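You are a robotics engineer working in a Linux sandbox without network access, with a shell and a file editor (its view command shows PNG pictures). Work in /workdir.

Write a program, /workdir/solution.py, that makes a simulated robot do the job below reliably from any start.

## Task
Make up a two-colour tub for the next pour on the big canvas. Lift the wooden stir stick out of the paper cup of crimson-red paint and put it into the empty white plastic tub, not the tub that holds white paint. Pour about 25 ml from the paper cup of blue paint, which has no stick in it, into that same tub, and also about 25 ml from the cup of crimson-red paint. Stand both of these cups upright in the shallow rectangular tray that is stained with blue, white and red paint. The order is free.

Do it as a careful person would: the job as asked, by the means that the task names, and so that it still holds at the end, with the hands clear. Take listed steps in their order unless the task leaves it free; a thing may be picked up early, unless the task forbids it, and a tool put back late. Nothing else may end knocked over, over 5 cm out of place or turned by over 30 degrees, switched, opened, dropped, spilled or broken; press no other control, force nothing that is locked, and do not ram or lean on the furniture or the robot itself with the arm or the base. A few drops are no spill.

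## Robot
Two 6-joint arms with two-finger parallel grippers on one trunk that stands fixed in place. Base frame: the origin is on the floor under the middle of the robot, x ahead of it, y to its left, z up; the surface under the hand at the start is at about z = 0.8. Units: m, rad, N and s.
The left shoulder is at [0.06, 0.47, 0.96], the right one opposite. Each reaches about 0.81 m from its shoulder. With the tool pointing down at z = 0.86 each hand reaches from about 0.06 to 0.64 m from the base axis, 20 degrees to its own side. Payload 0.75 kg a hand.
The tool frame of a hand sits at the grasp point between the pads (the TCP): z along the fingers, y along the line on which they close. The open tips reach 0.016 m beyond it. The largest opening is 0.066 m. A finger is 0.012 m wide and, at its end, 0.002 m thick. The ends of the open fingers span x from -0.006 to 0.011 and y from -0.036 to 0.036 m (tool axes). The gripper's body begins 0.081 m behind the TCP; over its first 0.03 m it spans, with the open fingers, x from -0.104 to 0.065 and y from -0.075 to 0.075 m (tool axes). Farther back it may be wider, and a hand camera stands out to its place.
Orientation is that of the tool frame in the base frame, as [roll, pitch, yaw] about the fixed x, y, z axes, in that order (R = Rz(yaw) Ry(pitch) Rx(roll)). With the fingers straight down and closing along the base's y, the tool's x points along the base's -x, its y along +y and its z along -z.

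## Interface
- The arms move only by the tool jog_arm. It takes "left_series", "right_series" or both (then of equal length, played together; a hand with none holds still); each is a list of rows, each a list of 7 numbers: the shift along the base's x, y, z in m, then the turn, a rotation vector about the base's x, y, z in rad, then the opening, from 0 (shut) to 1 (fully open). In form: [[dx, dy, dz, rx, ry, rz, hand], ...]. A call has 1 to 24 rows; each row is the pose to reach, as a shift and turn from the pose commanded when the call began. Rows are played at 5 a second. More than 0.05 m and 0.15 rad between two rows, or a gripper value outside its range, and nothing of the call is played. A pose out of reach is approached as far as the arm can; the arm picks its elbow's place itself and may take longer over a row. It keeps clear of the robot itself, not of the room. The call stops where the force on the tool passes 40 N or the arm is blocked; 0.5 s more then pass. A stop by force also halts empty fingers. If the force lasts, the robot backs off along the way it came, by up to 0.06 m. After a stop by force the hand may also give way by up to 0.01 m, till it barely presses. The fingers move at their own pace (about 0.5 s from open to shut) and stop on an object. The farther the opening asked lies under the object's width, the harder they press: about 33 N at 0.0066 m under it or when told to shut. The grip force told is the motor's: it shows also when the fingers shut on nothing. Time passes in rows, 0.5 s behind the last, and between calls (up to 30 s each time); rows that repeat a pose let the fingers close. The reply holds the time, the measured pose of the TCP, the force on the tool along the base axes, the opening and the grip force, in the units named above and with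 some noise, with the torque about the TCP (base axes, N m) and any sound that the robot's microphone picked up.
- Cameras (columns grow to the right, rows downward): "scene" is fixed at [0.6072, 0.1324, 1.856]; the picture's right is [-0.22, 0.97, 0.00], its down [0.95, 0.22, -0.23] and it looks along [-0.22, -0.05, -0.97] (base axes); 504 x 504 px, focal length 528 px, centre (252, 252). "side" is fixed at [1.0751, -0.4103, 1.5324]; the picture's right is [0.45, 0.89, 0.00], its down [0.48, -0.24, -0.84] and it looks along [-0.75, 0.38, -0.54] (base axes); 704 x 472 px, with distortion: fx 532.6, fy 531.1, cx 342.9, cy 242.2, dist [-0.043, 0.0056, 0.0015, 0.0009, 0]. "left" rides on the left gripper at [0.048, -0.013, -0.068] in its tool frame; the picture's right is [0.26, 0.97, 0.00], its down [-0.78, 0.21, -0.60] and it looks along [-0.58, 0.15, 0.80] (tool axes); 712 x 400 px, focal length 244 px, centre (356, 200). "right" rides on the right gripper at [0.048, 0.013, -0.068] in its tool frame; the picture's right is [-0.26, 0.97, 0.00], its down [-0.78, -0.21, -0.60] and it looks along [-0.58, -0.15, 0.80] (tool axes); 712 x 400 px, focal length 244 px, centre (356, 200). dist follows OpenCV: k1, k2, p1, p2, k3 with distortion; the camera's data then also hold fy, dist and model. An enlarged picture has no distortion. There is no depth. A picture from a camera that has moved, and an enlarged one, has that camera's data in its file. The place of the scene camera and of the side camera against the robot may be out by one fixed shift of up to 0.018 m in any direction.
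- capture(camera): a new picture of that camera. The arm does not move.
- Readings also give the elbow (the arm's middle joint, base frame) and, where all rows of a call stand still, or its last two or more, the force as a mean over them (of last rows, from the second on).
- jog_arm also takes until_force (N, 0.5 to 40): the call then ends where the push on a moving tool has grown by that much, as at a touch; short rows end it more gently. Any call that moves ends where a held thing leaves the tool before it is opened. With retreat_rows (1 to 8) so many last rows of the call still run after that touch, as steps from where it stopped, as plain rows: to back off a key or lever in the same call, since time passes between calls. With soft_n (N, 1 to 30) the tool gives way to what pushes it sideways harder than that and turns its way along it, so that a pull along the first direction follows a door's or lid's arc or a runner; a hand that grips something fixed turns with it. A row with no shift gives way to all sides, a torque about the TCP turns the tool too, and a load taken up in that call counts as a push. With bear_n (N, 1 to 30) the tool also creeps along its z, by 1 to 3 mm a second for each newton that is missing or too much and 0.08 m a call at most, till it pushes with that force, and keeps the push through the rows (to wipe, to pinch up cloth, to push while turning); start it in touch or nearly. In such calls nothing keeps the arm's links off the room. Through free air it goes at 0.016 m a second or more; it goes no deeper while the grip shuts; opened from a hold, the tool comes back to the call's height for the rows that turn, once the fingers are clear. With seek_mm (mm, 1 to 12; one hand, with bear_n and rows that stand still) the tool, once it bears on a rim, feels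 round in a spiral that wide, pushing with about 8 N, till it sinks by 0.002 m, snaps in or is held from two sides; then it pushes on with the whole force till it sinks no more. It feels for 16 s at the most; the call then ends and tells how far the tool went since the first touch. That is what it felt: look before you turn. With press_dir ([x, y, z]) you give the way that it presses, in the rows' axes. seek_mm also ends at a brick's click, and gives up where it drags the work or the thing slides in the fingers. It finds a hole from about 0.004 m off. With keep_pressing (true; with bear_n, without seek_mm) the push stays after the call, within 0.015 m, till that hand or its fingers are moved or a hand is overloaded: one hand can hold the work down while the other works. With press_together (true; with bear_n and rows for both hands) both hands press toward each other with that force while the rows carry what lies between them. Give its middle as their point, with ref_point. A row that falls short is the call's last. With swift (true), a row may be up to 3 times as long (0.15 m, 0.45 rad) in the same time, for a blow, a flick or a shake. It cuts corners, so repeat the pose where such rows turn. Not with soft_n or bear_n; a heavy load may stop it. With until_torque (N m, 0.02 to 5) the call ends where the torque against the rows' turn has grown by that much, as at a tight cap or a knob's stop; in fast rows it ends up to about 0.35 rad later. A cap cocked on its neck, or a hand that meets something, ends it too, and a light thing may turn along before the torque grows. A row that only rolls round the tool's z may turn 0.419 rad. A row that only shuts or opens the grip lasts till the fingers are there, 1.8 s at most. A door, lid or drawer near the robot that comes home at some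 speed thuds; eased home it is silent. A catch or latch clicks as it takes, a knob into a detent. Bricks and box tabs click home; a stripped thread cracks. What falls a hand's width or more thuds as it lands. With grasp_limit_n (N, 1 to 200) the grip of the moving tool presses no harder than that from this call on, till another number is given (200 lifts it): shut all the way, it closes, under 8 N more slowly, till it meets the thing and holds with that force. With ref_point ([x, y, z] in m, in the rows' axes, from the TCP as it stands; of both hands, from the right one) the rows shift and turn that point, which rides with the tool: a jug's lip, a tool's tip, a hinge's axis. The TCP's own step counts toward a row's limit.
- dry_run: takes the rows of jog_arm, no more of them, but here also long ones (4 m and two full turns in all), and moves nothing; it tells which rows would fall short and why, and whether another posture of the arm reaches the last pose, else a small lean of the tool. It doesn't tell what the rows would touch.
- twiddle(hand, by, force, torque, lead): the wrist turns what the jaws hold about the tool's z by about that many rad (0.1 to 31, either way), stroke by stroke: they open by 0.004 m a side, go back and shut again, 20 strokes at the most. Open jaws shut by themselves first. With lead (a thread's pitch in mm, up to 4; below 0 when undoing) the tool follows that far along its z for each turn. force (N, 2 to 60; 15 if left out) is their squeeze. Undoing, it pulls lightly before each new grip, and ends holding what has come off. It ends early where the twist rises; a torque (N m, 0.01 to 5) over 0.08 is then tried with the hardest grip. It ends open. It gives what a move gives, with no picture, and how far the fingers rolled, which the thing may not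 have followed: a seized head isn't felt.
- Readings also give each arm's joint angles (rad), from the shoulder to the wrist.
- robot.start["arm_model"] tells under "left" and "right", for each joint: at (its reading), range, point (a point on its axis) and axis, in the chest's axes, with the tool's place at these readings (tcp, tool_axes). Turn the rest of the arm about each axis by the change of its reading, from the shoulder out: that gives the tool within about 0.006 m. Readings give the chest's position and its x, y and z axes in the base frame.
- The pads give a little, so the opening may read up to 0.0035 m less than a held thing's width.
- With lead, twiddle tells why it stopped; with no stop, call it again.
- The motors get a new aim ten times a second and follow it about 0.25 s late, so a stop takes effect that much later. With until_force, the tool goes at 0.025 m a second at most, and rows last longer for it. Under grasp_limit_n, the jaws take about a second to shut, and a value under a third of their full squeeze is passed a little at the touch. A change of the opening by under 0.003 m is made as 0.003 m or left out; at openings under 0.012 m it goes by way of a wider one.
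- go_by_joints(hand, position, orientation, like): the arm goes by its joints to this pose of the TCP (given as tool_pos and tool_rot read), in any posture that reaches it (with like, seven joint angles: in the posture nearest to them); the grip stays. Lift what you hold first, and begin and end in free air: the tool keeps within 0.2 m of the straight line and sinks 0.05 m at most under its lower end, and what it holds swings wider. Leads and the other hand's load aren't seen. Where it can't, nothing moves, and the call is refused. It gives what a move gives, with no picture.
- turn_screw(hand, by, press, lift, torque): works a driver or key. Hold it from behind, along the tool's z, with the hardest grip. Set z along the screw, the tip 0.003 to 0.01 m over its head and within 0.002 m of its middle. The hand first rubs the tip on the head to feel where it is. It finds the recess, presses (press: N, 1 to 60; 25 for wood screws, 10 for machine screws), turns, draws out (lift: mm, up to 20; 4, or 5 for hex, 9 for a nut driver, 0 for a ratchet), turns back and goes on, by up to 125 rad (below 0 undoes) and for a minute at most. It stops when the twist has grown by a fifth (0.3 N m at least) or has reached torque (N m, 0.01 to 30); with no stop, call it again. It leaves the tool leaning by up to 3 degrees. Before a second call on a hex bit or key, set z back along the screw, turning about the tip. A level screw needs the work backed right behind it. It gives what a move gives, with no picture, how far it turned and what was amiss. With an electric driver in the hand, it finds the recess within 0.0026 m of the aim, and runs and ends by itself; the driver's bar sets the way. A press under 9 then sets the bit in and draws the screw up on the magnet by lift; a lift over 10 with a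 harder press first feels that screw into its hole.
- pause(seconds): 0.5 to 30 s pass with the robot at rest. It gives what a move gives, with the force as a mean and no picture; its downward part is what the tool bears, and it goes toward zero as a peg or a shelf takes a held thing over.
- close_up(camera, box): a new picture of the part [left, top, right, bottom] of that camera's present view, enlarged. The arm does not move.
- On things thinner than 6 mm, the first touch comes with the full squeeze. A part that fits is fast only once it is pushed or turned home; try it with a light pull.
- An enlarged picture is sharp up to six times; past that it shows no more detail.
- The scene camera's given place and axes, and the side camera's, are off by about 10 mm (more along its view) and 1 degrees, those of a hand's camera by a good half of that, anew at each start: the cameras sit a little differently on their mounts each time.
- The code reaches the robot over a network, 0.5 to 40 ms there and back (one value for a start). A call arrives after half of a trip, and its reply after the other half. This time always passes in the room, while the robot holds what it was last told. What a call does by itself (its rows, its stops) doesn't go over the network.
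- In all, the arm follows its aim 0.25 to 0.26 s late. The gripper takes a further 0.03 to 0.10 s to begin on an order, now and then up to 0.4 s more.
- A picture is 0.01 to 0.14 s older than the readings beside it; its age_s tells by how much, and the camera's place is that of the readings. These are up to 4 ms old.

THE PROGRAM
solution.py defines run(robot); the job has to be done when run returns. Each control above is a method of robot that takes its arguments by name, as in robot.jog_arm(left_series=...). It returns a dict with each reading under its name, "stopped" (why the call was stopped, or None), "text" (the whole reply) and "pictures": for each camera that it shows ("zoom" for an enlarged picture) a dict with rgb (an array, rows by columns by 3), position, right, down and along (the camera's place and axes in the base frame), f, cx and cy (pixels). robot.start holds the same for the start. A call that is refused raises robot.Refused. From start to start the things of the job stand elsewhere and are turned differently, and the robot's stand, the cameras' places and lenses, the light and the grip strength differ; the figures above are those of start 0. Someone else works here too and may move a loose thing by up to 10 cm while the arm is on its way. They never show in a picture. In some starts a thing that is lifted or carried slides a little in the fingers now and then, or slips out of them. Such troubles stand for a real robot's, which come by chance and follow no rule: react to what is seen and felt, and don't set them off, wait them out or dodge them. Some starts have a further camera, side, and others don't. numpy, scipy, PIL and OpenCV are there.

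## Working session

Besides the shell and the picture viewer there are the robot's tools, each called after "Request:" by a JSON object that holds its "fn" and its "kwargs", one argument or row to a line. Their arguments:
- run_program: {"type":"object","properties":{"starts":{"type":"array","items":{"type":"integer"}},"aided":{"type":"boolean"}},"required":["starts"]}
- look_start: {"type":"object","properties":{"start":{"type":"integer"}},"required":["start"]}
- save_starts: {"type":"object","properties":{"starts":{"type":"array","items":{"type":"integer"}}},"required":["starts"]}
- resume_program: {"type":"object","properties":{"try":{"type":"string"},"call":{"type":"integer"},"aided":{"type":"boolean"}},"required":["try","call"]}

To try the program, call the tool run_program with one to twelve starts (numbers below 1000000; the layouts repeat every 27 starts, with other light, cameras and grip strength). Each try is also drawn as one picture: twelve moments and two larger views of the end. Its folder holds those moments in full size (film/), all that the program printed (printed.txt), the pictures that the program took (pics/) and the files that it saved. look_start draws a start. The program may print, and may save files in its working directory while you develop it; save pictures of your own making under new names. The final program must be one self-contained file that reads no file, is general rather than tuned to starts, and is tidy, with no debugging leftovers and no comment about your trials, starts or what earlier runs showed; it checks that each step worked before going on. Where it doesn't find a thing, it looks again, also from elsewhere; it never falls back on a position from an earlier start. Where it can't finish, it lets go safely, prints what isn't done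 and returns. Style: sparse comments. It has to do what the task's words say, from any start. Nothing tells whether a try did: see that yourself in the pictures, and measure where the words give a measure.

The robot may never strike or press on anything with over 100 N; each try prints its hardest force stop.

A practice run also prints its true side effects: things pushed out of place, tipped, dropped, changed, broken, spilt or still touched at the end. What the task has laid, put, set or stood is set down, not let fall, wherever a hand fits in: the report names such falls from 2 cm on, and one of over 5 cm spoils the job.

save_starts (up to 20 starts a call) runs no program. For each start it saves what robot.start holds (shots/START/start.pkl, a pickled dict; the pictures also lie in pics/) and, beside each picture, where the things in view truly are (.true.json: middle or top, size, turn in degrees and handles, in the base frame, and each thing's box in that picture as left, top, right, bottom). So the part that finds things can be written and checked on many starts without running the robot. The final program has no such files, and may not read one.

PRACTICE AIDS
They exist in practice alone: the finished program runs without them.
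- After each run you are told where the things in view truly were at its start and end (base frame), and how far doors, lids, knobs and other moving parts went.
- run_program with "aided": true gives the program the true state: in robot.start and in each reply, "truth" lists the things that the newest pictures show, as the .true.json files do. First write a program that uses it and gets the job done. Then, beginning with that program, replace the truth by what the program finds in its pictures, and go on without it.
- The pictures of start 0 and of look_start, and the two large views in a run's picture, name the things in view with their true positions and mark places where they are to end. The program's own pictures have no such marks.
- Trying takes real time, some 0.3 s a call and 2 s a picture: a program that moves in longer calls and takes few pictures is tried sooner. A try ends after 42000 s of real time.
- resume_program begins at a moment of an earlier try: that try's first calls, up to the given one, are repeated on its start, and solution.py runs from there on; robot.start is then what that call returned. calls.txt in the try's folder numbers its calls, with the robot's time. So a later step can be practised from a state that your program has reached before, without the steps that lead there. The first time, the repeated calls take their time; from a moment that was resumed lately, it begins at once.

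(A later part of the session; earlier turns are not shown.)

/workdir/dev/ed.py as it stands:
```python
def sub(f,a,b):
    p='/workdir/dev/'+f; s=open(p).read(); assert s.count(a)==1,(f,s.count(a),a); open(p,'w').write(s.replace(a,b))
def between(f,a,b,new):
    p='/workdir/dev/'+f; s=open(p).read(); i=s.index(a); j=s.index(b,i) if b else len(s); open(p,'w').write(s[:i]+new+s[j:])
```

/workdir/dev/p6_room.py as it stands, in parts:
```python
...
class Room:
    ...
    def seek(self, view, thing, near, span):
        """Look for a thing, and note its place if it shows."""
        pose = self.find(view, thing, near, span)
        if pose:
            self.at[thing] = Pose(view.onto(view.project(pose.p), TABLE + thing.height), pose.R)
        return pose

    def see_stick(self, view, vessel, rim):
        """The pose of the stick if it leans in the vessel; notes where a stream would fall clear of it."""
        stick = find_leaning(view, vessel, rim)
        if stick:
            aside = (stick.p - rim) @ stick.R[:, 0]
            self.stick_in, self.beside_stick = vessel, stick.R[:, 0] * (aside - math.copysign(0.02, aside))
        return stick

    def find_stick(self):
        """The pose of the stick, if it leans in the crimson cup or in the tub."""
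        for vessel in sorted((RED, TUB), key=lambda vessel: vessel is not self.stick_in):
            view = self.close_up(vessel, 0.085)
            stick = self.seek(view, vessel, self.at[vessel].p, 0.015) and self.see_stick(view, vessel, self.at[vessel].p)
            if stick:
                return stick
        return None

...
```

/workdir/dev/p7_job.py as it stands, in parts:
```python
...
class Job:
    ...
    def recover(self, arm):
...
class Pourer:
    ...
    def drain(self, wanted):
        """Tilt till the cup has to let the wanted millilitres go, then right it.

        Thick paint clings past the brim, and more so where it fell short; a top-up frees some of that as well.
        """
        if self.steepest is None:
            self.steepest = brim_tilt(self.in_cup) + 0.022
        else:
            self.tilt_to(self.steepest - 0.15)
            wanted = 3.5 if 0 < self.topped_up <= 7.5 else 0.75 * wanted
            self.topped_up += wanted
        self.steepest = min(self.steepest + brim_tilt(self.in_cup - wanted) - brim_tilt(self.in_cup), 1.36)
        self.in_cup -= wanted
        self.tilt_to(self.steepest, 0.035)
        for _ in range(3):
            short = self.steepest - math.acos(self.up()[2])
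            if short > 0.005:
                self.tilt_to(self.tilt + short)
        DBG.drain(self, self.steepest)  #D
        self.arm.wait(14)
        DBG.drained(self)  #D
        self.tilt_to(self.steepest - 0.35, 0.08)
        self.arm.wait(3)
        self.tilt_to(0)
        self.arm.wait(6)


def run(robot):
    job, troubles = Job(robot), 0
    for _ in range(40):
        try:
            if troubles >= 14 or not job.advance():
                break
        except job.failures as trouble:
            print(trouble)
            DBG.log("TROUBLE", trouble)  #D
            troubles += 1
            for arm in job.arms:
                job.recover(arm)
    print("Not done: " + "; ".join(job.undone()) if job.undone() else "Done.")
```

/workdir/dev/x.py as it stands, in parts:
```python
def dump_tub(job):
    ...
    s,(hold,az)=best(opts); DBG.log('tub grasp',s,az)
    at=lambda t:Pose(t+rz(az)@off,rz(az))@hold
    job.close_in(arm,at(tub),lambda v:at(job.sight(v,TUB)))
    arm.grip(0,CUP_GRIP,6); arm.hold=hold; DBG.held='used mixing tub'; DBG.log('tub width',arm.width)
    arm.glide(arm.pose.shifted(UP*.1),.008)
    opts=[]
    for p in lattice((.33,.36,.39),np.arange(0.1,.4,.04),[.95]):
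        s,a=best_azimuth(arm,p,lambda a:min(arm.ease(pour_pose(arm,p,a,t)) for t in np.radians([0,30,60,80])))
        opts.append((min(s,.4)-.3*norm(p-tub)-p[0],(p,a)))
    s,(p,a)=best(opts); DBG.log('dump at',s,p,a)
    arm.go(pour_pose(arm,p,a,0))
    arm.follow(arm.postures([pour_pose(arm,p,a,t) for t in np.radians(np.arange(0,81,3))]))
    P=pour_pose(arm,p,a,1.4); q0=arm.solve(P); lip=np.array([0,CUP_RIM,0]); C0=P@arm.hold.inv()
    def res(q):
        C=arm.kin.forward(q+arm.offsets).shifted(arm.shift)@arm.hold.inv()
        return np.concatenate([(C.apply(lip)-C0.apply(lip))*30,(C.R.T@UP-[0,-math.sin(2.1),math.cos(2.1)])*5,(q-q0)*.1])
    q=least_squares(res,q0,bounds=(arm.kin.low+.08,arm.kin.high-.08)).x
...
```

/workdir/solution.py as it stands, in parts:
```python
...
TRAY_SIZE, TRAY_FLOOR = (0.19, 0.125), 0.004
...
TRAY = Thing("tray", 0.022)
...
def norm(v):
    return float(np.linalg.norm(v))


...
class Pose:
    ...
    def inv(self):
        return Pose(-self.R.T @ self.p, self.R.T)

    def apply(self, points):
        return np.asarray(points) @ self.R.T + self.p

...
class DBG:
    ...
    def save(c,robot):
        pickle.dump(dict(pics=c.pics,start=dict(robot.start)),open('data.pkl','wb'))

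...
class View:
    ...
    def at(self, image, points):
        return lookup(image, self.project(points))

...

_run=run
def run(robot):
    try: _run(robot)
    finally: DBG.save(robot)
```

```bash
cd /workdir; cat > dev/a.py <<'E'
import sys; sys.path.insert(0,'dev')
from ed import *
sub('p7_job.py','wanted = 3.5 if 0 < self.topped_up <= 7.5 else 0.75 * wanted','wanted *= 0.4 if self.topped_up else 0.75')
sub('p6_room.py','''            stick = self.seek(view, vessel, self.at[vessel].p, 0.015) and self.see_stick(view, vessel, self.at[vessel].p)
            if stick:
                return stick
''','''            if self.seek(view, vessel, self.at[vessel].p, 0.015):
                stick = self.see_stick(view, vessel, self.at[vessel].p)
                if stick:
                    return stick
''')
sub('x.py',"opts.append((min(s,.4)-.3*norm(p-tub)-p[0],(p,a)))","opts.append((min(s,.4)-.3*norm(p-tub)-p[0]-(np.abs(room.at[TRAY].inv().apply(p))[:2]<np.array(TRAY_SIZE)/2+.04).all(),(p,a)))")
between('x.py','def run(robot):',None,'''_run=run
def run(robot):
    open('/workdir/dev/x.py').close()
    DBG.extras=True; jobs=[]; init=Job.__init__
    def keep(s,r): init(s,r); jobs.append(s)
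    Job.__init__=keep
    try:
        _run(robot)
        for _ in range(3):
            try: dump_tub(jobs[0]); break
            except (Trouble,robot.Refused) as t:
                print('dump:',t)
                if jobs[0].arm.opening==0: break
                jobs[0].recover(jobs[0].arm)
    finally: DBG.save(robot)
''')
E
python dev/a.py; bash dev/exp.sh; tail -30 solution.py; OMP_NUM_THREADS=1 python dev/fake.py "range(27)" "[21]" | awk '{print $1,$3,$5,$7,$9,$10,$11,$(NF-1),$NF}' | tr '\n' ';'
```

```text
    for p in lattice((.33,.36,.39),np.arange(0.1,.4,.04),[.95]):
        s,a=best_azimuth(arm,p,lambda a:min(arm.ease(pour_pose(arm,p,a,t)) for t in np.radians([0,30,60,80])))
        opts.append((min(s,.4)-.3*norm(p-tub)-p[0]-(np.abs(room.at[TRAY].inv().apply(p))[:2]<np.array(TRAY_SIZE)/2+.04).all(),(p,a)))
    s,(p,a)=best(opts); DBG.log('dump at',s,p,a)
    arm.go(pour_pose(arm,p,a,0))
    arm.follow(arm.postures([pour_pose(arm,p,a,t) for t in np.radians(np.arange(0,81,3))]))
    P=pour_pose(arm,p,a,1.4); q0=arm.solve(P); lip=np.array([0,CUP_RIM,0]); C0=P@arm.hold.inv()
    def res(q):
        C=arm.kin.forward(q+arm.offsets).shifted(arm.shift)@arm.hold.inv()
        return np.concatenate([(C.apply(lip)-C0.apply(lip))*30,(C.R.T@UP-[0,-math.sin(2.1),math.cos(2.1)])*5,(q-q0)*.1])
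    q=least_squares(res,q0,bounds=(arm.kin.low+.08,arm.kin.high-.08)).x
    arm.follow([q0+(q-q0)*s for s in np.linspace(0,1,20)[1:]])
    arm.wait(30); arm.wait(20); DBG.tag='dumped'; arm.view()
    print('tub tilt %.0f'%np.degrees(math.acos((arm.pose@arm.hold.inv()).R[2,2])),DBG.truth.get('used mixing tub',{}).get('tilt') if hasattr(DBG,'pics') and isinstance(DBG.truth,dict) else '')

_run=run
def run(robot):
    open('/workdir/dev/x.py').close()
    DBG.extras=True; jobs=[]; init=Job.__init__
    def keep(s,r): init(s,r); jobs.append(s)
    Job.__init__=keep
    try:
        _run(robot)
        for _ in range(3):
            try: dump_tub(jobs[0]); break
            except (Trouble,robot.Refused) as t:
                print('dump:',t)
                if jobs[0].arm.opening==0: break
                jobs[0].recover(jobs[0].arm)
    finally: DBG.save(robot)
0 t360 Done. 0 (0.019, 'crimson cup/near') 0 [];1 t425 Done. 3 (0.019, 'blue cup/stand') 0 [];2 t399 Done. 2 (0.019, 'crimson cup/near') 0 [];3 t425 Done. 2 (0.018, 'blue cup/near') 0 [];4 t394 Done. 2 (0.019, 'blue cup/stand') 0 [];5 t425 Done. 3 (0.018, 'blue cup/near') 0 [];6 t398 Done. 2 (0.018, 'canvas/near') (0.095, 0 [];7 t363 Done. 0 (0.019, 'crimson cup/near') 0 [];8 t365 Done. 0 (0.019, 'blue cup/stand') 0 [];9 t365 Done. 0 (0.018, 'canvas/stand') (0.017, 0 [];10 t389 Done. 1 (0.018, 'crimson cup/near') 0 [];11 t361 Done. 0 (0.02, 'blue cup/stand') 0 [];12 t366 Done. 0 (0.019, 'crimson cup/near') 0 [];13 t366 Done. 0 (0.019, 'blue cup/stand') 0 [];14 t365 Done. 0 (0.02, 'canvas/stand') (0.051, 0 [];15 t362 Done. 0 (0.019, 'crimson cup/near') 0 [];16 t356 Done. 0 (0.02, 'blue cup/stand') 0 [];17 t366 Done. 0 (0.018, 'empty tub/near') 0 [];18 t395 Done. 2 (0.019, 'blue cup/stand') 0 [];19 t399 Done. 2 (0.019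, 'blue cup/stand') 0 [];20 t394 Done. 2 (0.019, 'blue cup/stand') 0 [];21 t367 Done. 0 (0.019, 'blue cup/near') 0 [];22 t363 Done. 0 (0.018, 'canvas/near') (0.012, 0 [];23 t421 Done. 3 (0.018, 'crimson cup/near') 0 [];24 t429 Done. 3 (0.018, 'crimson cup/near') 0 [];25 t429 Done. 3 (0.018, 'crimson cup/near') 0 [];26 t399 Done. 2 (0.018, 'blue cup/near') 0 [];
```

Request:
{"fn": "run_program", "kwargs": {
  "starts": [273,295,283,274,293,288,235,236,227,23,149,160],
  "aided": true
}}

```text
start 273: the program ran to its end; ended at 659 s after 286 calls; force stops 2, the hardest at 40 N; side effects: used tub tipped; spilled 50 ml or g; used tub was pushed out of place; used tub is still touched; something was spilt; picture: runs/037_start273/film.png
truly, at the start (base frame, m): magenta stir stick middle [0.675, 0.238, 0.867], turned 148.0 degrees; used mixing tub middle [0.341, 0.05, 0.854], turned -179.0 degrees; blue paint cup middle [0.516, -0.021, 0.839], turned 10.0 degrees; drip tray middle [0.52, 0.15, 0.811], turned 90.0 degrees; magenta paint cup middle [0.693, 0.227, 0.839], turned 90.0 degrees; white stir stick middle [0.427, -0.441, 0.861], turned 109.0 degrees; white paint tub middle [0.43, -0.45, 0.854], turned 90.0 degrees; airbrush middle [0.522, 0.342, 0.808], turned 179.0 degrees
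truly, at the end (base frame, m): magenta stir stick middle [0.38, 0.106, 0.801], turned -77.0 degrees; used mixing tub middle [0.302, 0.069, 1.009], turned 44.0 degrees; blue paint cup middle [0.526, 0.094, 0.843], turned 23.0 degrees; drip tray middle [0.522, 0.133, 0.811], turned 91.0 degrees; magenta paint cup middle [0.526, 0.179, 0.843], turned 96.0 degrees; blue stir stick middle [0.39, -0.15, 0.801], turned 90.0 degrees; white stir stick middle [0.427, -0.441, 0.861], turned 109.0 degrees; white paint tub middle [0.43, -0.45, 0.854], turned 90.0 degrees; upturned paper cup middle [0.654, 0.122, 0.839], turned -50.0 degrees; airbrush middle [0.522, 0.342, 0.808], turned 179.0 degrees; white paint bottle cap middle [0.368, -0.87, 0.951], turned 130.0 degrees; white paint bottle middle [0.368, -0.87, 0.878], turned 130.0 degrees
truly, parts that move: airbrush trigger slides from 0 (shut) to 3 (open) mm: -0 at the start, -0 to -0 on the way, -0 at the end
blue cup: 20.1 ml poured
cannot see how the crimson cup sits in the hand
the left arm was stopped: stopped in row 2 (left hand): the force on the tool passed its limit at 40 N (the readings are from after the stop); the commanded pose is now the measured one
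the left arm was stopped: stopped in row 2 (left hand): the force on the tool passed its limit at 40 N (the readings are from after the stop); the commanded pose is now the measured one
crimson cup: 27.6 ml poured
Done.
tub tilt 121 115

start 295: the program ran to its end; ended at 561 s after 223 calls; force stops 0; side effects: used tub tipped; spilled 49 ml or g; used tub was pushed out of place; used tub is still touched; something was spilt; picture: runs/037_start295/film.png
truly, at the start (base frame, m): magenta stir stick middle [0.675, 0.238, 0.867], turned 148.0 degrees; used mixing tub middle [0.369, 0.076, 0.854], turned 4.0 degrees; blue paint cup middle [0.465, -0.067, 0.839], turned -4.0 degrees; drip tray middle [0.52, 0.15, 0.811], turned 90.0 degrees; magenta paint cup middle [0.693, 0.227, 0.839], turned 90.0 degrees; white stir stick middle [0.427, -0.441, 0.861], turned 109.0 degrees; white paint tub middle [0.43, -0.45, 0.854], turned 90.0 degrees; airbrush middle [0.522, 0.342, 0.808], turned 179.0 degrees
truly, at the end (base frame, m): magenta stir stick middle [0.366, 0.112, 0.801], turned -132.0 degrees; used mixing tub middle [0.304, 0.068, 1.015], turned -134.0 degrees; blue paint cup middle [0.534, 0.11, 0.843], turned -32.0 degrees; drip tray middle [0.524, 0.147, 0.811], turned 90.0 degrees; magenta paint cup middle [0.525, 0.204, 0.843], turned 82.0 degrees; blue stir stick middle [0.39, -0.15, 0.801], turned 90.0 degrees; white stir stick middle [0.427, -0.441, 0.861], turned 109.0 degrees; upturned paper cup middle [0.654, 0.122, 0.839], turned -50.0 degrees; airbrush middle [0.522, 0.342, 0.808], turned 179.0 degrees; white paint tub middle [0.43, -0.45, 0.854], turned 90.0 degrees; white paint bottle cap middle [0.368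, -0.87, 0.951], turned 130.0 degrees
truly, parts that move: airbrush trigger slides from 0 (shut) to 3 (open) mm: -0 at the start, -0 to -0 on the way, -0 at the end
blue cup: 26.1 ml poured
crimson cup: 22.0 ml poured
Done.
tub tilt 121 116

start 283: the program ran to its end; ended at 495 s after 184 calls; force stops 0; side effects: used tub tipped; spilled 50 ml or g; used tub was pushed out of place; used tub is still touched; something was spilt; picture: runs/037_start283/film.png
truly, at the start (base frame, m): magenta stir stick middle [0.675, 0.238, 0.867], turned 148.0 degrees; used mixing tub middle [0.357, 0.134, 0.854], turned -134.0 degrees; blue paint cup middle [0.522, -0.017, 0.839], turned 45.0 degrees; drip tray middle [0.52, 0.15, 0.811], turned 90.0 degrees; magenta paint cup middle [0.693, 0.227, 0.839], turned 90.0 degrees; blue stir stick middle [0.39, -0.15, 0.801], turned 90.0 degrees; airbrush middle [0.522, 0.342, 0.808], turned 179.0 degrees
truly, at the end (base frame, m): magenta stir stick middle [0.372, 0.177, 0.801], turned -117.0 degrees; used mixing tub middle [0.296, 0.11, 1.014], turned -20.0 degrees; blue paint cup middle [0.525, 0.109, 0.843], turned -1.0 degrees; drip tray middle [0.52, 0.15, 0.811], turned 90.0 degrees; magenta paint cup middle [0.512, 0.197, 0.843], turned 31.0 degrees; airbrush middle [0.522, 0.342, 0.808], turned 179.0 degrees; blue stir stick middle [0.39, -0.15, 0.801], turned 90.0 degrees; white paint bottle cap middle [0.368, -0.87, 0.951], turned 130.0 degrees; white paint bottle middle [0.368, -0.87, 0.878], turned 130.0 degrees
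truly, parts that move: airbrush trigger slides from 0 (shut) to 3 (open) mm: -0 at the start, -0 to -0 on the way, -0 at the end
blue cup: 23.5 ml poured
crimson cup: 24.5 ml poured
Done.
tub tilt 121 117

start 274: the program ran to its end; ended at 561 s after 218 calls; force stops 0; side effects: used tub tipped; spilled 46 ml or g; used tub was pushed out of place; used tub is still touched; something was spilt; picture: runs/037_start274/film.png
truly, at the start (base frame, m): magenta stir stick middle [0.675, 0.238, 0.867], turned 148.0 degrees; used mixing tub middle [0.357, 0.206, 0.854], turned -105.0 degrees; blue paint cup middle [0.516, -0.118, 0.839], turned 43.0 degrees; drip tray middle [0.52, 0.15, 0.811], turned 90.0 degrees; magenta paint cup middle [0.693, 0.227, 0.839], turned 90.0 degrees; white stir stick middle [0.427, -0.441, 0.861], turned 109.0 degrees; white paint tub middle [0.43, -0.45, 0.854], turned 90.0 degrees; airbrush middle [0.522, 0.342, 0.808], turned 179.0 degrees; upturned paper cup middle [0.654, 0.122, 0.839], turned -50.0 degrees
truly, at the end (base frame, m): magenta stir stick middle [0.346, 0.256, 0.801], turned -10.0 degrees; used mixing tub middle [0.318, 0.208, 1.015], turned -32.0 degrees; blue paint cup middle [0.528, 0.112, 0.843], turned 18.0 degrees; drip tray middle [0.52, 0.15, 0.811], turned 90.0 degrees; magenta paint cup middle [0.526, 0.206, 0.843], turned 34.0 degrees; airbrush middle [0.522, 0.342, 0.808], turned 179.0 degrees; white stir stick middle [0.427, -0.441, 0.861], turned 109.0 degrees; white paint tub middle [0.43, -0.45, 0.854], turned 90.0 degrees; white paint bottle cap middle [0.368, -0.87, 0.951], turned 130.0 degrees; white paint bottle middle [0.368, -0.87, 0.878], turned 130.0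 degrees
truly, parts that move: airbrush trigger slides from 0 (shut) to 3 (open) mm: -0 at the start, -0 to -0 on the way, -0 at the end
blue cup: 22.7 ml poured
crimson cup: 20.3 ml poured
Done.
tub tilt 121 114

start 293: the program ran to its end; ended at 589 s after 228 calls; force stops 0; side effects: used tub tipped; spilled 56 ml or g; used tub was pushed out of place; used tub is still touched; something was spilt; picture: runs/037_start293/film.png
truly, at the start (base frame, m): magenta stir stick middle [0.675, 0.239, 0.867], turned 148.0 degrees; used mixing tub middle [0.337, 0.137, 0.854], turned -79.0 degrees; blue paint cup middle [0.477, -0.112, 0.839], turned -100.0 degrees; drip tray middle [0.511, 0.174, 0.811], turned -94.0 degrees; magenta paint cup middle [0.693, 0.227, 0.839], turned 90.0 degrees; blue stir stick middle [0.39, -0.15, 0.801], turned 90.0 degrees; airbrush trigger middle [0.512, 0.315, 0.811], slid to -0.0 (shut 0.0, open 0.003); airbrush middle [0.522, 0.342, 0.808], turned 179.0 degrees
truly, at the end (base frame, m): magenta stir stick middle [0.337, 0.142, 0.801], turned -150.0 degrees; used mixing tub middle [0.312, 0.13, 1.016], turned -68.0 degrees; blue paint cup middle [0.509, 0.126, 0.843], turned -104.0 degrees; drip tray middle [0.512, 0.173, 0.811], turned -95.0 degrees; magenta paint cup middle [0.517, 0.213, 0.843], turned 64.0 degrees; airbrush trigger middle [0.512, 0.315, 0.811], slid to -0.0 (shut 0.0, open 0.003); airbrush middle [0.522, 0.342, 0.808], turned 179.0 degrees; upturned paper cup middle [0.654, 0.122, 0.839], turned -50.0 degrees; white paint tub middle [0.43, -0.45, 0.854], turned 90.0 degrees; blue stir stick middle [0.39, -0.15, 0.801], turned 90.0 degrees; white paint bottle cap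 middle [0.368, -0.87, 0.951], turned 130.0 degrees
truly, parts that move: airbrush trigger slides from 0 (shut) to 3 (open) mm: -0 at the start, -0 to -0 on the way, -0 at the end
blue cup: 22.5 ml poured
crimson cup: 30.9 ml poured
Done.
tub tilt 121 119

start 288: the program ran to its end; ended at 659 s after 250 calls; force stops 0; side effects: used tub tipped; spilled 54 ml or g; used tub was pushed out of place; used tub is still touched; something was spilt; picture: runs/037_start288/film.png
truly, at the start (base frame, m): magenta stir stick middle [0.675, 0.238, 0.867], turned 148.0 degrees; used mixing tub middle [0.337, 0.147, 0.854], turned 101.0 degrees; blue paint cup middle [0.514, -0.099, 0.839], turned -102.0 degrees; drip tray middle [0.52, 0.15, 0.811], turned 90.0 degrees; magenta paint cup middle [0.693, 0.227, 0.839], turned 90.0 degrees; blue stir stick middle [0.39, -0.15, 0.801], turned 90.0 degrees; airbrush trigger middle [0.512, 0.315, 0.811], slid to -0.0 (shut 0.0, open 0.003); airbrush middle [0.522, 0.342, 0.808], turned 179.0 degrees
truly, at the end (base frame, m): magenta stir stick middle [0.313, 0.138, 0.801], turned -131.0 degrees; used mixing tub middle [0.286, 0.117, 1.011], turned 117.0 degrees; blue paint cup middle [0.53, 0.105, 0.843], turned -89.0 degrees; drip tray middle [0.524, 0.147, 0.811], turned 90.0 degrees; magenta paint cup middle [0.523, 0.194, 0.843], turned 62.0 degrees; airbrush trigger middle [0.512, 0.315, 0.811], slid to -0.0 (shut 0.0, open 0.003); airbrush middle [0.522, 0.342, 0.808], turned 179.0 degrees; white stir stick middle [0.427, -0.441, 0.861], turned 109.0 degrees; white paint tub middle [0.43, -0.45, 0.854], turned 90.0 degrees; blue stir stick middle [0.39, -0.15, 0.801], turned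 90.0 degrees; white paint bottle cap middle [0.368, -0.87, 0.951], turned 130.0 degrees
truly, parts that move: airbrush trigger slides from 0 (shut) to 3 (open) mm: -0 at the start, -0 to -0 on the way, -0 at the end
blue cup: 26.1 ml poured
crimson cup: 23.0 ml poured
Done.
tub tilt 121 117

start 235: the program ran to its end; ended at 596 s after 228 calls; force stops 0; side effects: used tub tipped; spilled 52 ml or g; used tub was pushed out of place; used tub is still touched; something was spilt; picture: runs/037_start235/film.png
truly, at the start (base frame, m): magenta stir stick middle [0.675, 0.238, 0.867], turned 148.0 degrees; used mixing tub middle [0.361, 0.096, 0.854], turned 28.0 degrees; blue paint cup middle [0.527, -0.111, 0.839], turned 149.0 degrees; drip tray middle [0.52, 0.15, 0.811], turned 90.0 degrees; magenta paint cup middle [0.693, 0.227, 0.839], turned 90.0 degrees; blue stir stick middle [0.39, -0.15, 0.801], turned 90.0 degrees
truly, at the end (base frame, m): magenta stir stick middle [0.33, 0.139, 0.801], turned -53.0 degrees; used mixing tub middle [0.293, 0.087, 1.014], turned 171.0 degrees; blue paint cup middle [0.534, 0.103, 0.843], turned -178.0 degrees; drip tray middle [0.524, 0.147, 0.811], turned 90.0 degrees; magenta paint cup middle [0.521, 0.19, 0.843], turned 71.0 degrees; blue stir stick middle [0.39, -0.15, 0.801], turned 90.0 degrees; white stir stick middle [0.427, -0.441, 0.861], turned 109.0 degrees; airbrush middle [0.522, 0.342, 0.808], turned 179.0 degrees; upturned paper cup middle [0.654, 0.122, 0.839], turned -50.0 degrees; white paint tub middle [0.43, -0.45, 0.854], turned 90.0 degrees; white paint bottle cap middle [0.368, -0.87, 0.951], turned 130.0 degrees
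truly, parts that move: airbrush trigger slides from 0 (shut) to 3 (open) mm: -0 at the start, -0 to -0 on the way, -0 at the end
blue cup: 24.4 ml poured
crimson cup: 23.2 ml poured
Done.
tub tilt 122 117

start 236: the program ran to its end; ended at 647 s after 262 calls; force stops 0; side effects: used tub tipped; spilled 48 ml or g; used tub was pushed out of place; used tub is still touched; something was spilt; picture: runs/037_start236/film.png
truly, at the start (base frame, m): magenta stir stick middle [0.675, 0.288, 0.867], turned 148.0 degrees; used mixing tub middle [0.341, 0.32, 0.854], turned -177.0 degrees; blue paint cup middle [0.548, -0.039, 0.839], turned 7.0 degrees; drip tray middle [0.504, 0.185, 0.811], turned -98.0 degrees; magenta paint cup middle [0.693, 0.277, 0.839], turned 90.0 degrees; white stir stick middle [0.427, -0.391, 0.861], turned 109.0 degrees; white paint tub middle [0.43, -0.4, 0.854], turned 90.0 degrees; airbrush trigger middle [0.512, 0.365, 0.811], slid to -0.0 (shut 0.0, open 0.003); airbrush middle [0.522, 0.392, 0.808], turned 179.0 degrees; white paint bottle cap middle [0.368, -0.82, 0.951], turned 130.0 degrees; upturned paper cup middle [0.654, 0.172, 0.839], turned -50.0 degrees
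truly, at the end (base frame, m): magenta stir stick middle [0.347, 0.356, 0.801], turned -75.0 degrees; used mixing tub middle [0.311, 0.303, 1.013], turned 116.0 degrees; blue paint cup middle [0.502, 0.141, 0.843], turned 55.0 degrees; drip tray middle [0.505, 0.184, 0.811], turned -98.0 degrees; magenta paint cup middle [0.515, 0.23, 0.843], turned 32.0 degrees; airbrush trigger middle [0.512, 0.365, 0.811], slid to -0.0 (shut 0.0, open 0.003); airbrush middle [0.522, 0.392, 0.808], turned 179.0 degrees; white paint bottle cap middle [0.368, -0.82, 0.951], turned 130.0 degrees; white stir stick middle [0.427, -0.391, 0.861], turned 109.0 degrees; white paint tub middle [0.43, -0.4, 0.854], turned 90.0 degrees; upturned paper cup middle [0.654, 0.172, 0.839], turned -50.0 degrees; white paint bottle middle [0.368, -0.82, 0.878], turned 130.0 degrees; turquoise paint bottle cap middle [0.38, -0.902, 0.951], turned 116.0 degrees
truly, parts that move: airbrush trigger slides from 0 (shut) to 3 (open) mm: -0 at the start, -0 to -0 on the way, -0 at the end
the blue cup does not sit well in the fingers
the blue cup does not sit well in the fingers
blue cup: 22.1 ml poured
crimson cup: 22.9 ml poured
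Done.
tub tilt 121 114

start 227: the program ran to its end; ended at 534 s after 203 calls; force stops 0; side effects: used tub tipped; spilled 54 ml or g; used tub was pushed out of place; used tub is still touched; something was spilt; picture: runs/037_start227/film.png
truly, at the start (base frame, m): magenta stir stick middle [0.675, 0.288, 0.867], turned 148.0 degrees; used mixing tub middle [0.347, 0.26, 0.854], turned 2.0 degrees; blue paint cup middle [0.452, -0.037, 0.839], turned 114.0 degrees; drip tray middle [0.516, 0.183, 0.811], turned 83.0 degrees; magenta paint cup middle [0.693, 0.277, 0.839], turned 90.0 degrees; white stir stick middle [0.427, -0.391, 0.861], turned 109.0 degrees; white paint tub middle [0.43, -0.4, 0.854], turned 90.0 degrees; airbrush middle [0.522, 0.392, 0.808], turned 179.0 degrees; airbrush trigger middle [0.512, 0.365, 0.811], slid to -0.0 (shut 0.0, open 0.003); white paint bottle cap middle [0.368, -0.82, 0.951], turned 130.0 degrees
truly, at the end (base frame, m): magenta stir stick middle [0.389, 0.276, 0.801], turned -123.0 degrees; used mixing tub middle [0.312, 0.22, 1.018], turned -83.0 degrees; blue paint cup middle [0.519, 0.143, 0.843], turned 127.0 degrees; drip tray middle [0.516, 0.183, 0.811], turned 83.0 degrees; magenta paint cup middle [0.523, 0.232, 0.843], turned 31.0 degrees; airbrush trigger middle [0.512, 0.365, 0.811], slid to -0.0 (shut 0.0, open 0.003); airbrush middle [0.522, 0.392, 0.808], turned 179.0 degrees; white paint bottle cap middle [0.368, -0.82, 0.951], turned 130.0 degrees; white stir stick middle [0.427, -0.391, 0.861], turned 109.0 degrees; white paint tub middle [0.43, -0.4, 0.854], turned 90.0 degrees; white paint bottle middle [0.368, -0.82, 0.878], turned 130.0 degrees;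 turquoise paint bottle cap middle [0.38, -0.902, 0.951], turned 116.0 degrees; blue stir stick middle [0.39, -0.1, 0.801], turned 90.0 degrees
truly, parts that move: airbrush trigger slides from 0 (shut) to 3 (open) mm: -0 at the start, -0 to -0 on the way, -0 at the end
blue cup: 26.1 ml poured
crimson cup: 25.5 ml poured
Done.
tub tilt 121 114

start 23: the program ran to its end; ended at 556 s after 216 calls; force stops 0; side effects: used tub tipped; spilled 49 ml or g; used tub was pushed out of place; used tub is still touched; something was spilt; picture: runs/037_start23/film.png
truly, at the start (base frame, m): magenta stir stick middle [0.675, 0.238, 0.867], turned 148.0 degrees; used mixing tub middle [0.337, 0.137, 0.854], turned -79.0 degrees; blue paint cup middle [0.477, -0.112, 0.839], turned -100.0 degrees; drip tray middle [0.511, 0.174, 0.811], turned -94.0 degrees; magenta paint cup middle [0.693, 0.227, 0.839], turned 90.0 degrees; blue stir stick middle [0.39, -0.15, 0.801], turned 90.0 degrees; airbrush trigger middle [0.512, 0.315, 0.811], slid to -0.0 (shut 0.0, open 0.003); airbrush middle [0.522, 0.342, 0.808], turned 179.0 degrees
truly, at the end (base frame, m): magenta stir stick middle [0.13, 0.188, 0.047], turned 19.0 degrees; used mixing tub middle [0.265, 0.126, 1.027], turned -72.0 degrees; blue paint cup middle [0.516, 0.128, 0.843], turned -86.0 degrees; drip tray middle [0.511, 0.174, 0.811], turned -95.0 degrees; magenta paint cup middle [0.522, 0.218, 0.843], turned 75.0 degrees; airbrush trigger middle [0.512, 0.315, 0.811], slid to -0.0 (shut 0.0, open 0.003); airbrush middle [0.522, 0.342, 0.808], turned 179.0 degrees; white stir stick middle [0.427, -0.441, 0.861], turned 109.0 degrees; white paint tub middle [0.43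, -0.45, 0.854], turned 90.0 degrees; upturned paper cup middle [0.654, 0.122, 0.839], turned -50.0 degrees; blue stir stick middle [0.39, -0.15, 0.801], turned 90.0 degrees; white paint bottle cap middle [0.368, -0.87, 0.951], turned 130.0 degrees
truly, parts that move: airbrush trigger slides from 0 (shut) to 3 (open) mm: -0 at the start, -0 to -0 on the way, -0 at the end
blue cup: 26.3 ml poured
crimson cup: 22.2 ml poured
Done.
tub tilt 121 120

start 149: the program ran to its end; ended at 524 s after 203 calls; force stops 0; side effects: used tub tipped; spilled 54 ml or g; used tub was pushed out of place; used tub is still touched; something was spilt; picture: runs/037_start149/film.png
truly, at the start (base frame, m): magenta stir stick middle [0.675, 0.288, 0.867], turned 148.0 degrees; used mixing tub middle [0.339, 0.324, 0.854], turned -74.0 degrees; blue paint cup middle [0.492, -0.034, 0.839], turned 100.0 degrees; drip tray middle [0.472, 0.146, 0.811], turned -179.0 degrees; magenta paint cup middle [0.693, 0.277, 0.839], turned 90.0 degrees; white stir stick middle [0.427, -0.391, 0.861], turned 109.0 degrees; white paint tub middle [0.43, -0.4, 0.854], turned 90.0 degrees; airbrush trigger middle [0.512, 0.365, 0.811], slid to -0.0 (shut 0.0, open 0.003); airbrush middle [0.522, 0.392, 0.808], turned 179.0 degrees; white paint bottle cap middle [0.368, -0.82, 0.951], turned 130.0 degrees
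truly, at the end (base frame, m): magenta stir stick middle [0.346, 0.368, 0.801], turned -57.0 degrees; used mixing tub middle [0.314, 0.289, 1.016], turned -31.0 degrees; blue paint cup middle [0.524, 0.148, 0.843], turned 114.0 degrees; drip tray middle [0.472, 0.146, 0.811], turned -179.0 degrees; magenta paint cup middle [0.442, 0.141, 0.843], turned 28.0 degrees; airbrush trigger middle [0.512, 0.365, 0.811], slid to -0.0 (shut 0.0, open 0.003); airbrush middle [0.522, 0.392, 0.808], turned 179.0 degrees; white paint bottle cap middle [0.368, -0.82, 0.951], turned 130.0 degrees; white stir stick middle [0.427, -0.391, 0.861], turned 109.0 degrees; white paint tub middle [0.43, -0.4, 0.854], turned 90.0 degrees; upturned paper cup middle [0.654, 0.172, 0.839], turned -50.0 degrees; white paint bottle middle [0.368, -0.82, 0.878], turned 130.0 degrees; turquoise paint bottle cap middle [0.38, -0.902, 0.951], turned 116.0 degrees
truly, parts that move: airbrush trigger slides from 0 (shut) to 3 (open) mm: -0 at the start, -0 to -0 on the way, -0 at the end
blue cup: 20.6 ml poured
crimson cup: 29.3 ml poured
Done.
tub tilt 121 113

start 160: the program ran to its end; ended at 615 s after 245 calls; force stops 0; side effects: used tub tipped; spilled 50 ml or g; used tub was pushed out of place; used tub is still touched; something was spilt; picture: runs/037_start160/film.png
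truly, at the start (base frame, m): magenta stir stick middle [0.675, 0.238, 0.867], turned 148.0 degrees; used mixing tub middle [0.369, 0.076, 0.854], turned 4.0 degrees; blue paint cup middle [0.465, -0.067, 0.839], turned -4.0 degrees; drip tray middle [0.52, 0.15, 0.811], turned 90.0 degrees; magenta paint cup middle [0.693, 0.227, 0.839], turned 90.0 degrees; blue stir stick middle [0.39, -0.15, 0.801], turned 90.0 degrees
truly, at the end (base frame, m): magenta stir stick middle [0.364, 0.141, 0.801], turned -75.0 degrees; used mixing tub middle [0.281, 0.097, 1.019], turned -134.0 degrees; blue paint cup middle [0.53, 0.109, 0.843], turned -28.0 degrees; drip tray middle [0.521, 0.15, 0.811], turned 90.0 degrees; magenta paint cup middle [0.529, 0.196, 0.843], turned 89.0 degrees; airbrush trigger middle [0.512, 0.315, 0.811], slid to -0.0 (shut 0.0, open 0.003); airbrush middle [0.522, 0.342, 0.808], turned 179.0 degrees; blue stir stick middle [0.39, -0.15, 0.801], turned 90.0 degrees; white paint tub middle [0.43, -0.45, 0.854], turned 90.0 degrees; upturned paper cup middle [0.654, 0.122, 0.839], turned -50.0 degrees; white paint bottle cap middle [0.368, -0.87, 0.951], turned 130.0 degrees
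truly, parts that move: airbrush trigger slides from 0 (shut) to 3 (open) mm: -0 at the start, -0 to -0 on the way, -0 at the end
blue cup: 22.2 ml poured
crimson cup: 27.3 ml poured
Done.
tub tilt 122 117
```

```bash
cd /workdir
for r in runs/037_*; do echo -n "${r:14} "; grep -E " (poured|by cup|after|drain) " $r/log.txt | awk '{ if($2=="poured"){ if($5==0) printf " || %s",$3; else printf " g%.1f",$5 } else if($2=="by"){ if($4!=0) printf " c%.1f",$4 } else if($2=="after") printf " a%.1f",$3; else printf " |" }'; echo; done
grep -n "TROUBLE" runs/037_start273/log.txt; awk '$1>225 && $1<400' runs/037_start273/log.txt | cut -c1-200 | grep -v " find \| survey\| leaning"
```

```text
149  || blue | g19.1 | g20.6 a22.4 || crimson | g29.3 a20.7
160  || blue | g22.2 a18.3 || crimson | g27.3 a30.2
227  || blue | g13.0 | g26.1 a39.6 || crimson | g25.5 a29.0
23  || blue | g26.3 a26.3 || crimson | g22.2 a20.0
235  || blue | g24.4 a21.6 || crimson | g16.7 | g23.2 a23.7
236  || blue | g22.1 a20.1 || crimson | g13.3 | g22.9 a23.5
273  || blue | g20.1 a18.3 | | || crimson | g27.6 a28.5
274  || blue | g22.7 a13.7 || crimson | g20.3 a25.7
283  || blue | g23.5 a27.5 || crimson | g24.5 a28.1
288  || blue | g13.7 | g26.1 a25.7 || crimson | g16.5 | g23.0 a24.9
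293  || blue | g22.5 a21.1 || crimson | g12.5 | g30.9 a35.2
295  || blue | g26.1 a20.5 || crimson | g22.0 a20.9
155: 375.1 TROUBLE cannot see how the crimson cup sits in the hand
 233.3 FORCE [ 20. -22.   3.] pour blue cup [0.87 0.59 1.02 0.66 1.84 2.62]
 236.8 FORCE [ 16. -18.   2.] pour blue cup [0.87 0.59 1.02 0.65 1.83 2.62]
 248.2 hold pour blue cup w 0.002 sure 0.837 dp [-0.  -0.2  0.7] dr [ 0.  -0.6 -0. ] ([0.287, 0.038, 0.972], 1)
 248.2 trust 29.668 2.229 6.351
 255.8 pool [  1.626   0.252 -96.888] 0.906
 260.7 poured blue cup 20.114
 265.8 FORCE [-18.  19.  -7.] pour blue cup [0.85 0.63 0.97 0.69 1.87 2.63]
 268.4 hold pour blue cup w 0.002 sure 0.877 dp [ 0.2 -0.4  1.5] dr [ 0.1 -3.9  0. ] ([0.273, 0.032, 0.977], 49)
 268.4 paint [ 49.934  49.706 -83.782  63.479] 36.812 0.358
 268.4 after 18.275
 274.7 stand [0.514 0.119 0.881] 0.438 0
 278.0 FORCE [-15.  18. -11.] spot tray [ 0.85  0.46  1.07 -0.11  1.58  2.78]
 280.9 stand [0.517 0.107 0.881] 0.438 0
 286.0 hold stand w 0.002 sure 0.956 dp [ 0.1 -0.5  3.1] dr [-0.2 -4.4 -0. ] ([0.525, 0.091, 0.882], 4)
 289.4 FORCE [-24.  22.  -4.] stand [ 0.73  0.82  0.85 -0.11  1.43  1.96]
 292.3 placed [0.519 0.106 0.884] ([0.526, 0.094, 0.844], 1)
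 302.8 serve crimson cup -1.002
 302.8 relay left 0.973 61.051
 315.9 FORCE [-25.  10.  -6.] high [0.38 0.68 0.82 0.05 1.22 2.61]
 321.3 FORCE [-28.  11.  -3.] near [0.39 0.79 0.93 0.08 0.95 2.57]
 323.8 FORCE [-29.  13.  -0.] near [0.39 0.94 0.79 0.09 0.94 2.58]
 325.8 hold shut w 0.005 sure 0.917 dp [ 0.4  2.9 -2.9] dr [ 3.  -1.7  0. ] ([0.696, 0.224, 0.842], 7)
 325.8 trust 28.115 -3.257 3.457
 328.6 hold lifted w 0.005 sure 0.978 dp [-0.1  0.1  0.1] dr [-0.1 -1.7 -0. ] ([0.695, 0.223, 0.877], 7)
 328.6 trust 28.258 -0.144 1.666
 328.6 stand [0.645 0.255 0.878] 0.577 0
 330.8 FORCE [ 29. -13.  -1.] stand [0.38 0.74 1.01 0.09 0.98 2.58]
 330.8 hold stand w 0.005 sure 0.979 dp [ 0.1 -0.1 -0.1] dr [-0.1  1.4 -0. ] ([0.655, 0.247, 0.879], 4)
 333.1 FORCE [ 28. -10.  -2.] stand [0.38 0.73 1.1  0.12 0.88 2.55]
 336.0 miss [ 1.9 -1.3  6.5] stand
 336.0 placed [0.647 0.254 0.884] ([0.655, 0.243, 0.841], 4)
 346.5 serve crimson cup 0.708
 356.7 FORCE [-25.  11.  -7.] high [0.36 0.64 0.84 0.07 1.4  2.33]
 365.6 FORCE [-26.  10.  -1.] near [0.37 0.82 0.99 0.09 1.04 2.29]
 368.4 FORCE [-23.   8.  -2.] near [0.37 0.82 0.98 0.09 1.03 2.29]
 369.3 FORCE [24. -9. -4.] near [0.38 0.82 0.98 0.09 1.04 2.3 ]
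 370.2 FORCE [ 29. -11.  -0.] near [0.37 0.81 1.   0.09 1.04 2.3 ]
 372.2 FORCE [ 27. -11.  -0.] near [0.37 0.81 1.   0.09 1.03 2.3 ]
 372.2 hold shut w 0.005 sure 0.971 dp [-0.8  1.4  2.8] dr [ 1.7 -0.9 -0. ] ([0.65, 0.247, 0.84], 2)
 372.2 trust 28.064 2.659 1.912
 375.1 hold lifted w 0.007 sure 0.309 dp [-6.3 -1.7 18.1] dr [-0.1 19.  -0. ] ([0.658, 0.249, 0.851], 4)
 375.1 TROUBLE cannot see how the crimson cup sits in the hand
 378.6 FORCE [-19.   8.  18.] lifted [0.36 0.8  0.94 0.11 1.1  2.3 ]
 379.7 FORCE [10. -8. 32.] lifted [0.38 0.8  0.95 0.13 1.04 2.28]
 380.6 REPLY ['stopped in row 2 (left hand): the force on the tool passed its limit at 40 N (the readings are from after the stop); the commanded pose is now the measured one']
 382.7 FORCE [-25.   5.  15.] lifted [0.38 0.81 0.92 0.12 1.11 2.29]
 383.8 REPLY ['stopped in row 2 (left hand): the force on the tool passed its limit at 40 N (the readings are from after the stop); the commanded pose is now the measured one']
 383.8 stand [0.63  0.27  0.878] 0.869 0
 385.5 FORCE [ 28. -10.  -0.] stand [0.37 0.72 1.   0.04 1.12 2.48]
 385.5 hold stand w 0.002 sure 0.509 dp [-3.4 -2.9 22.3] dr [-0.2 11.6 -0. ] ([0.638, 0.269, 0.86], 13)
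 385.5 hold stand w 0.002 sure 0.931 dp [-1.  -0.5  0.5] dr [-0.   1.6  0. ] ([0.637, 0.269, 0.86], 13)
 390.4 FORCE [23. -8. -2.] stand [0.34 0.58 1.33 0.26 0.78 2.31]
 393.3 placed [0.632 0.27  0.879] ([0.637, 0.26, 0.839], 1)
```

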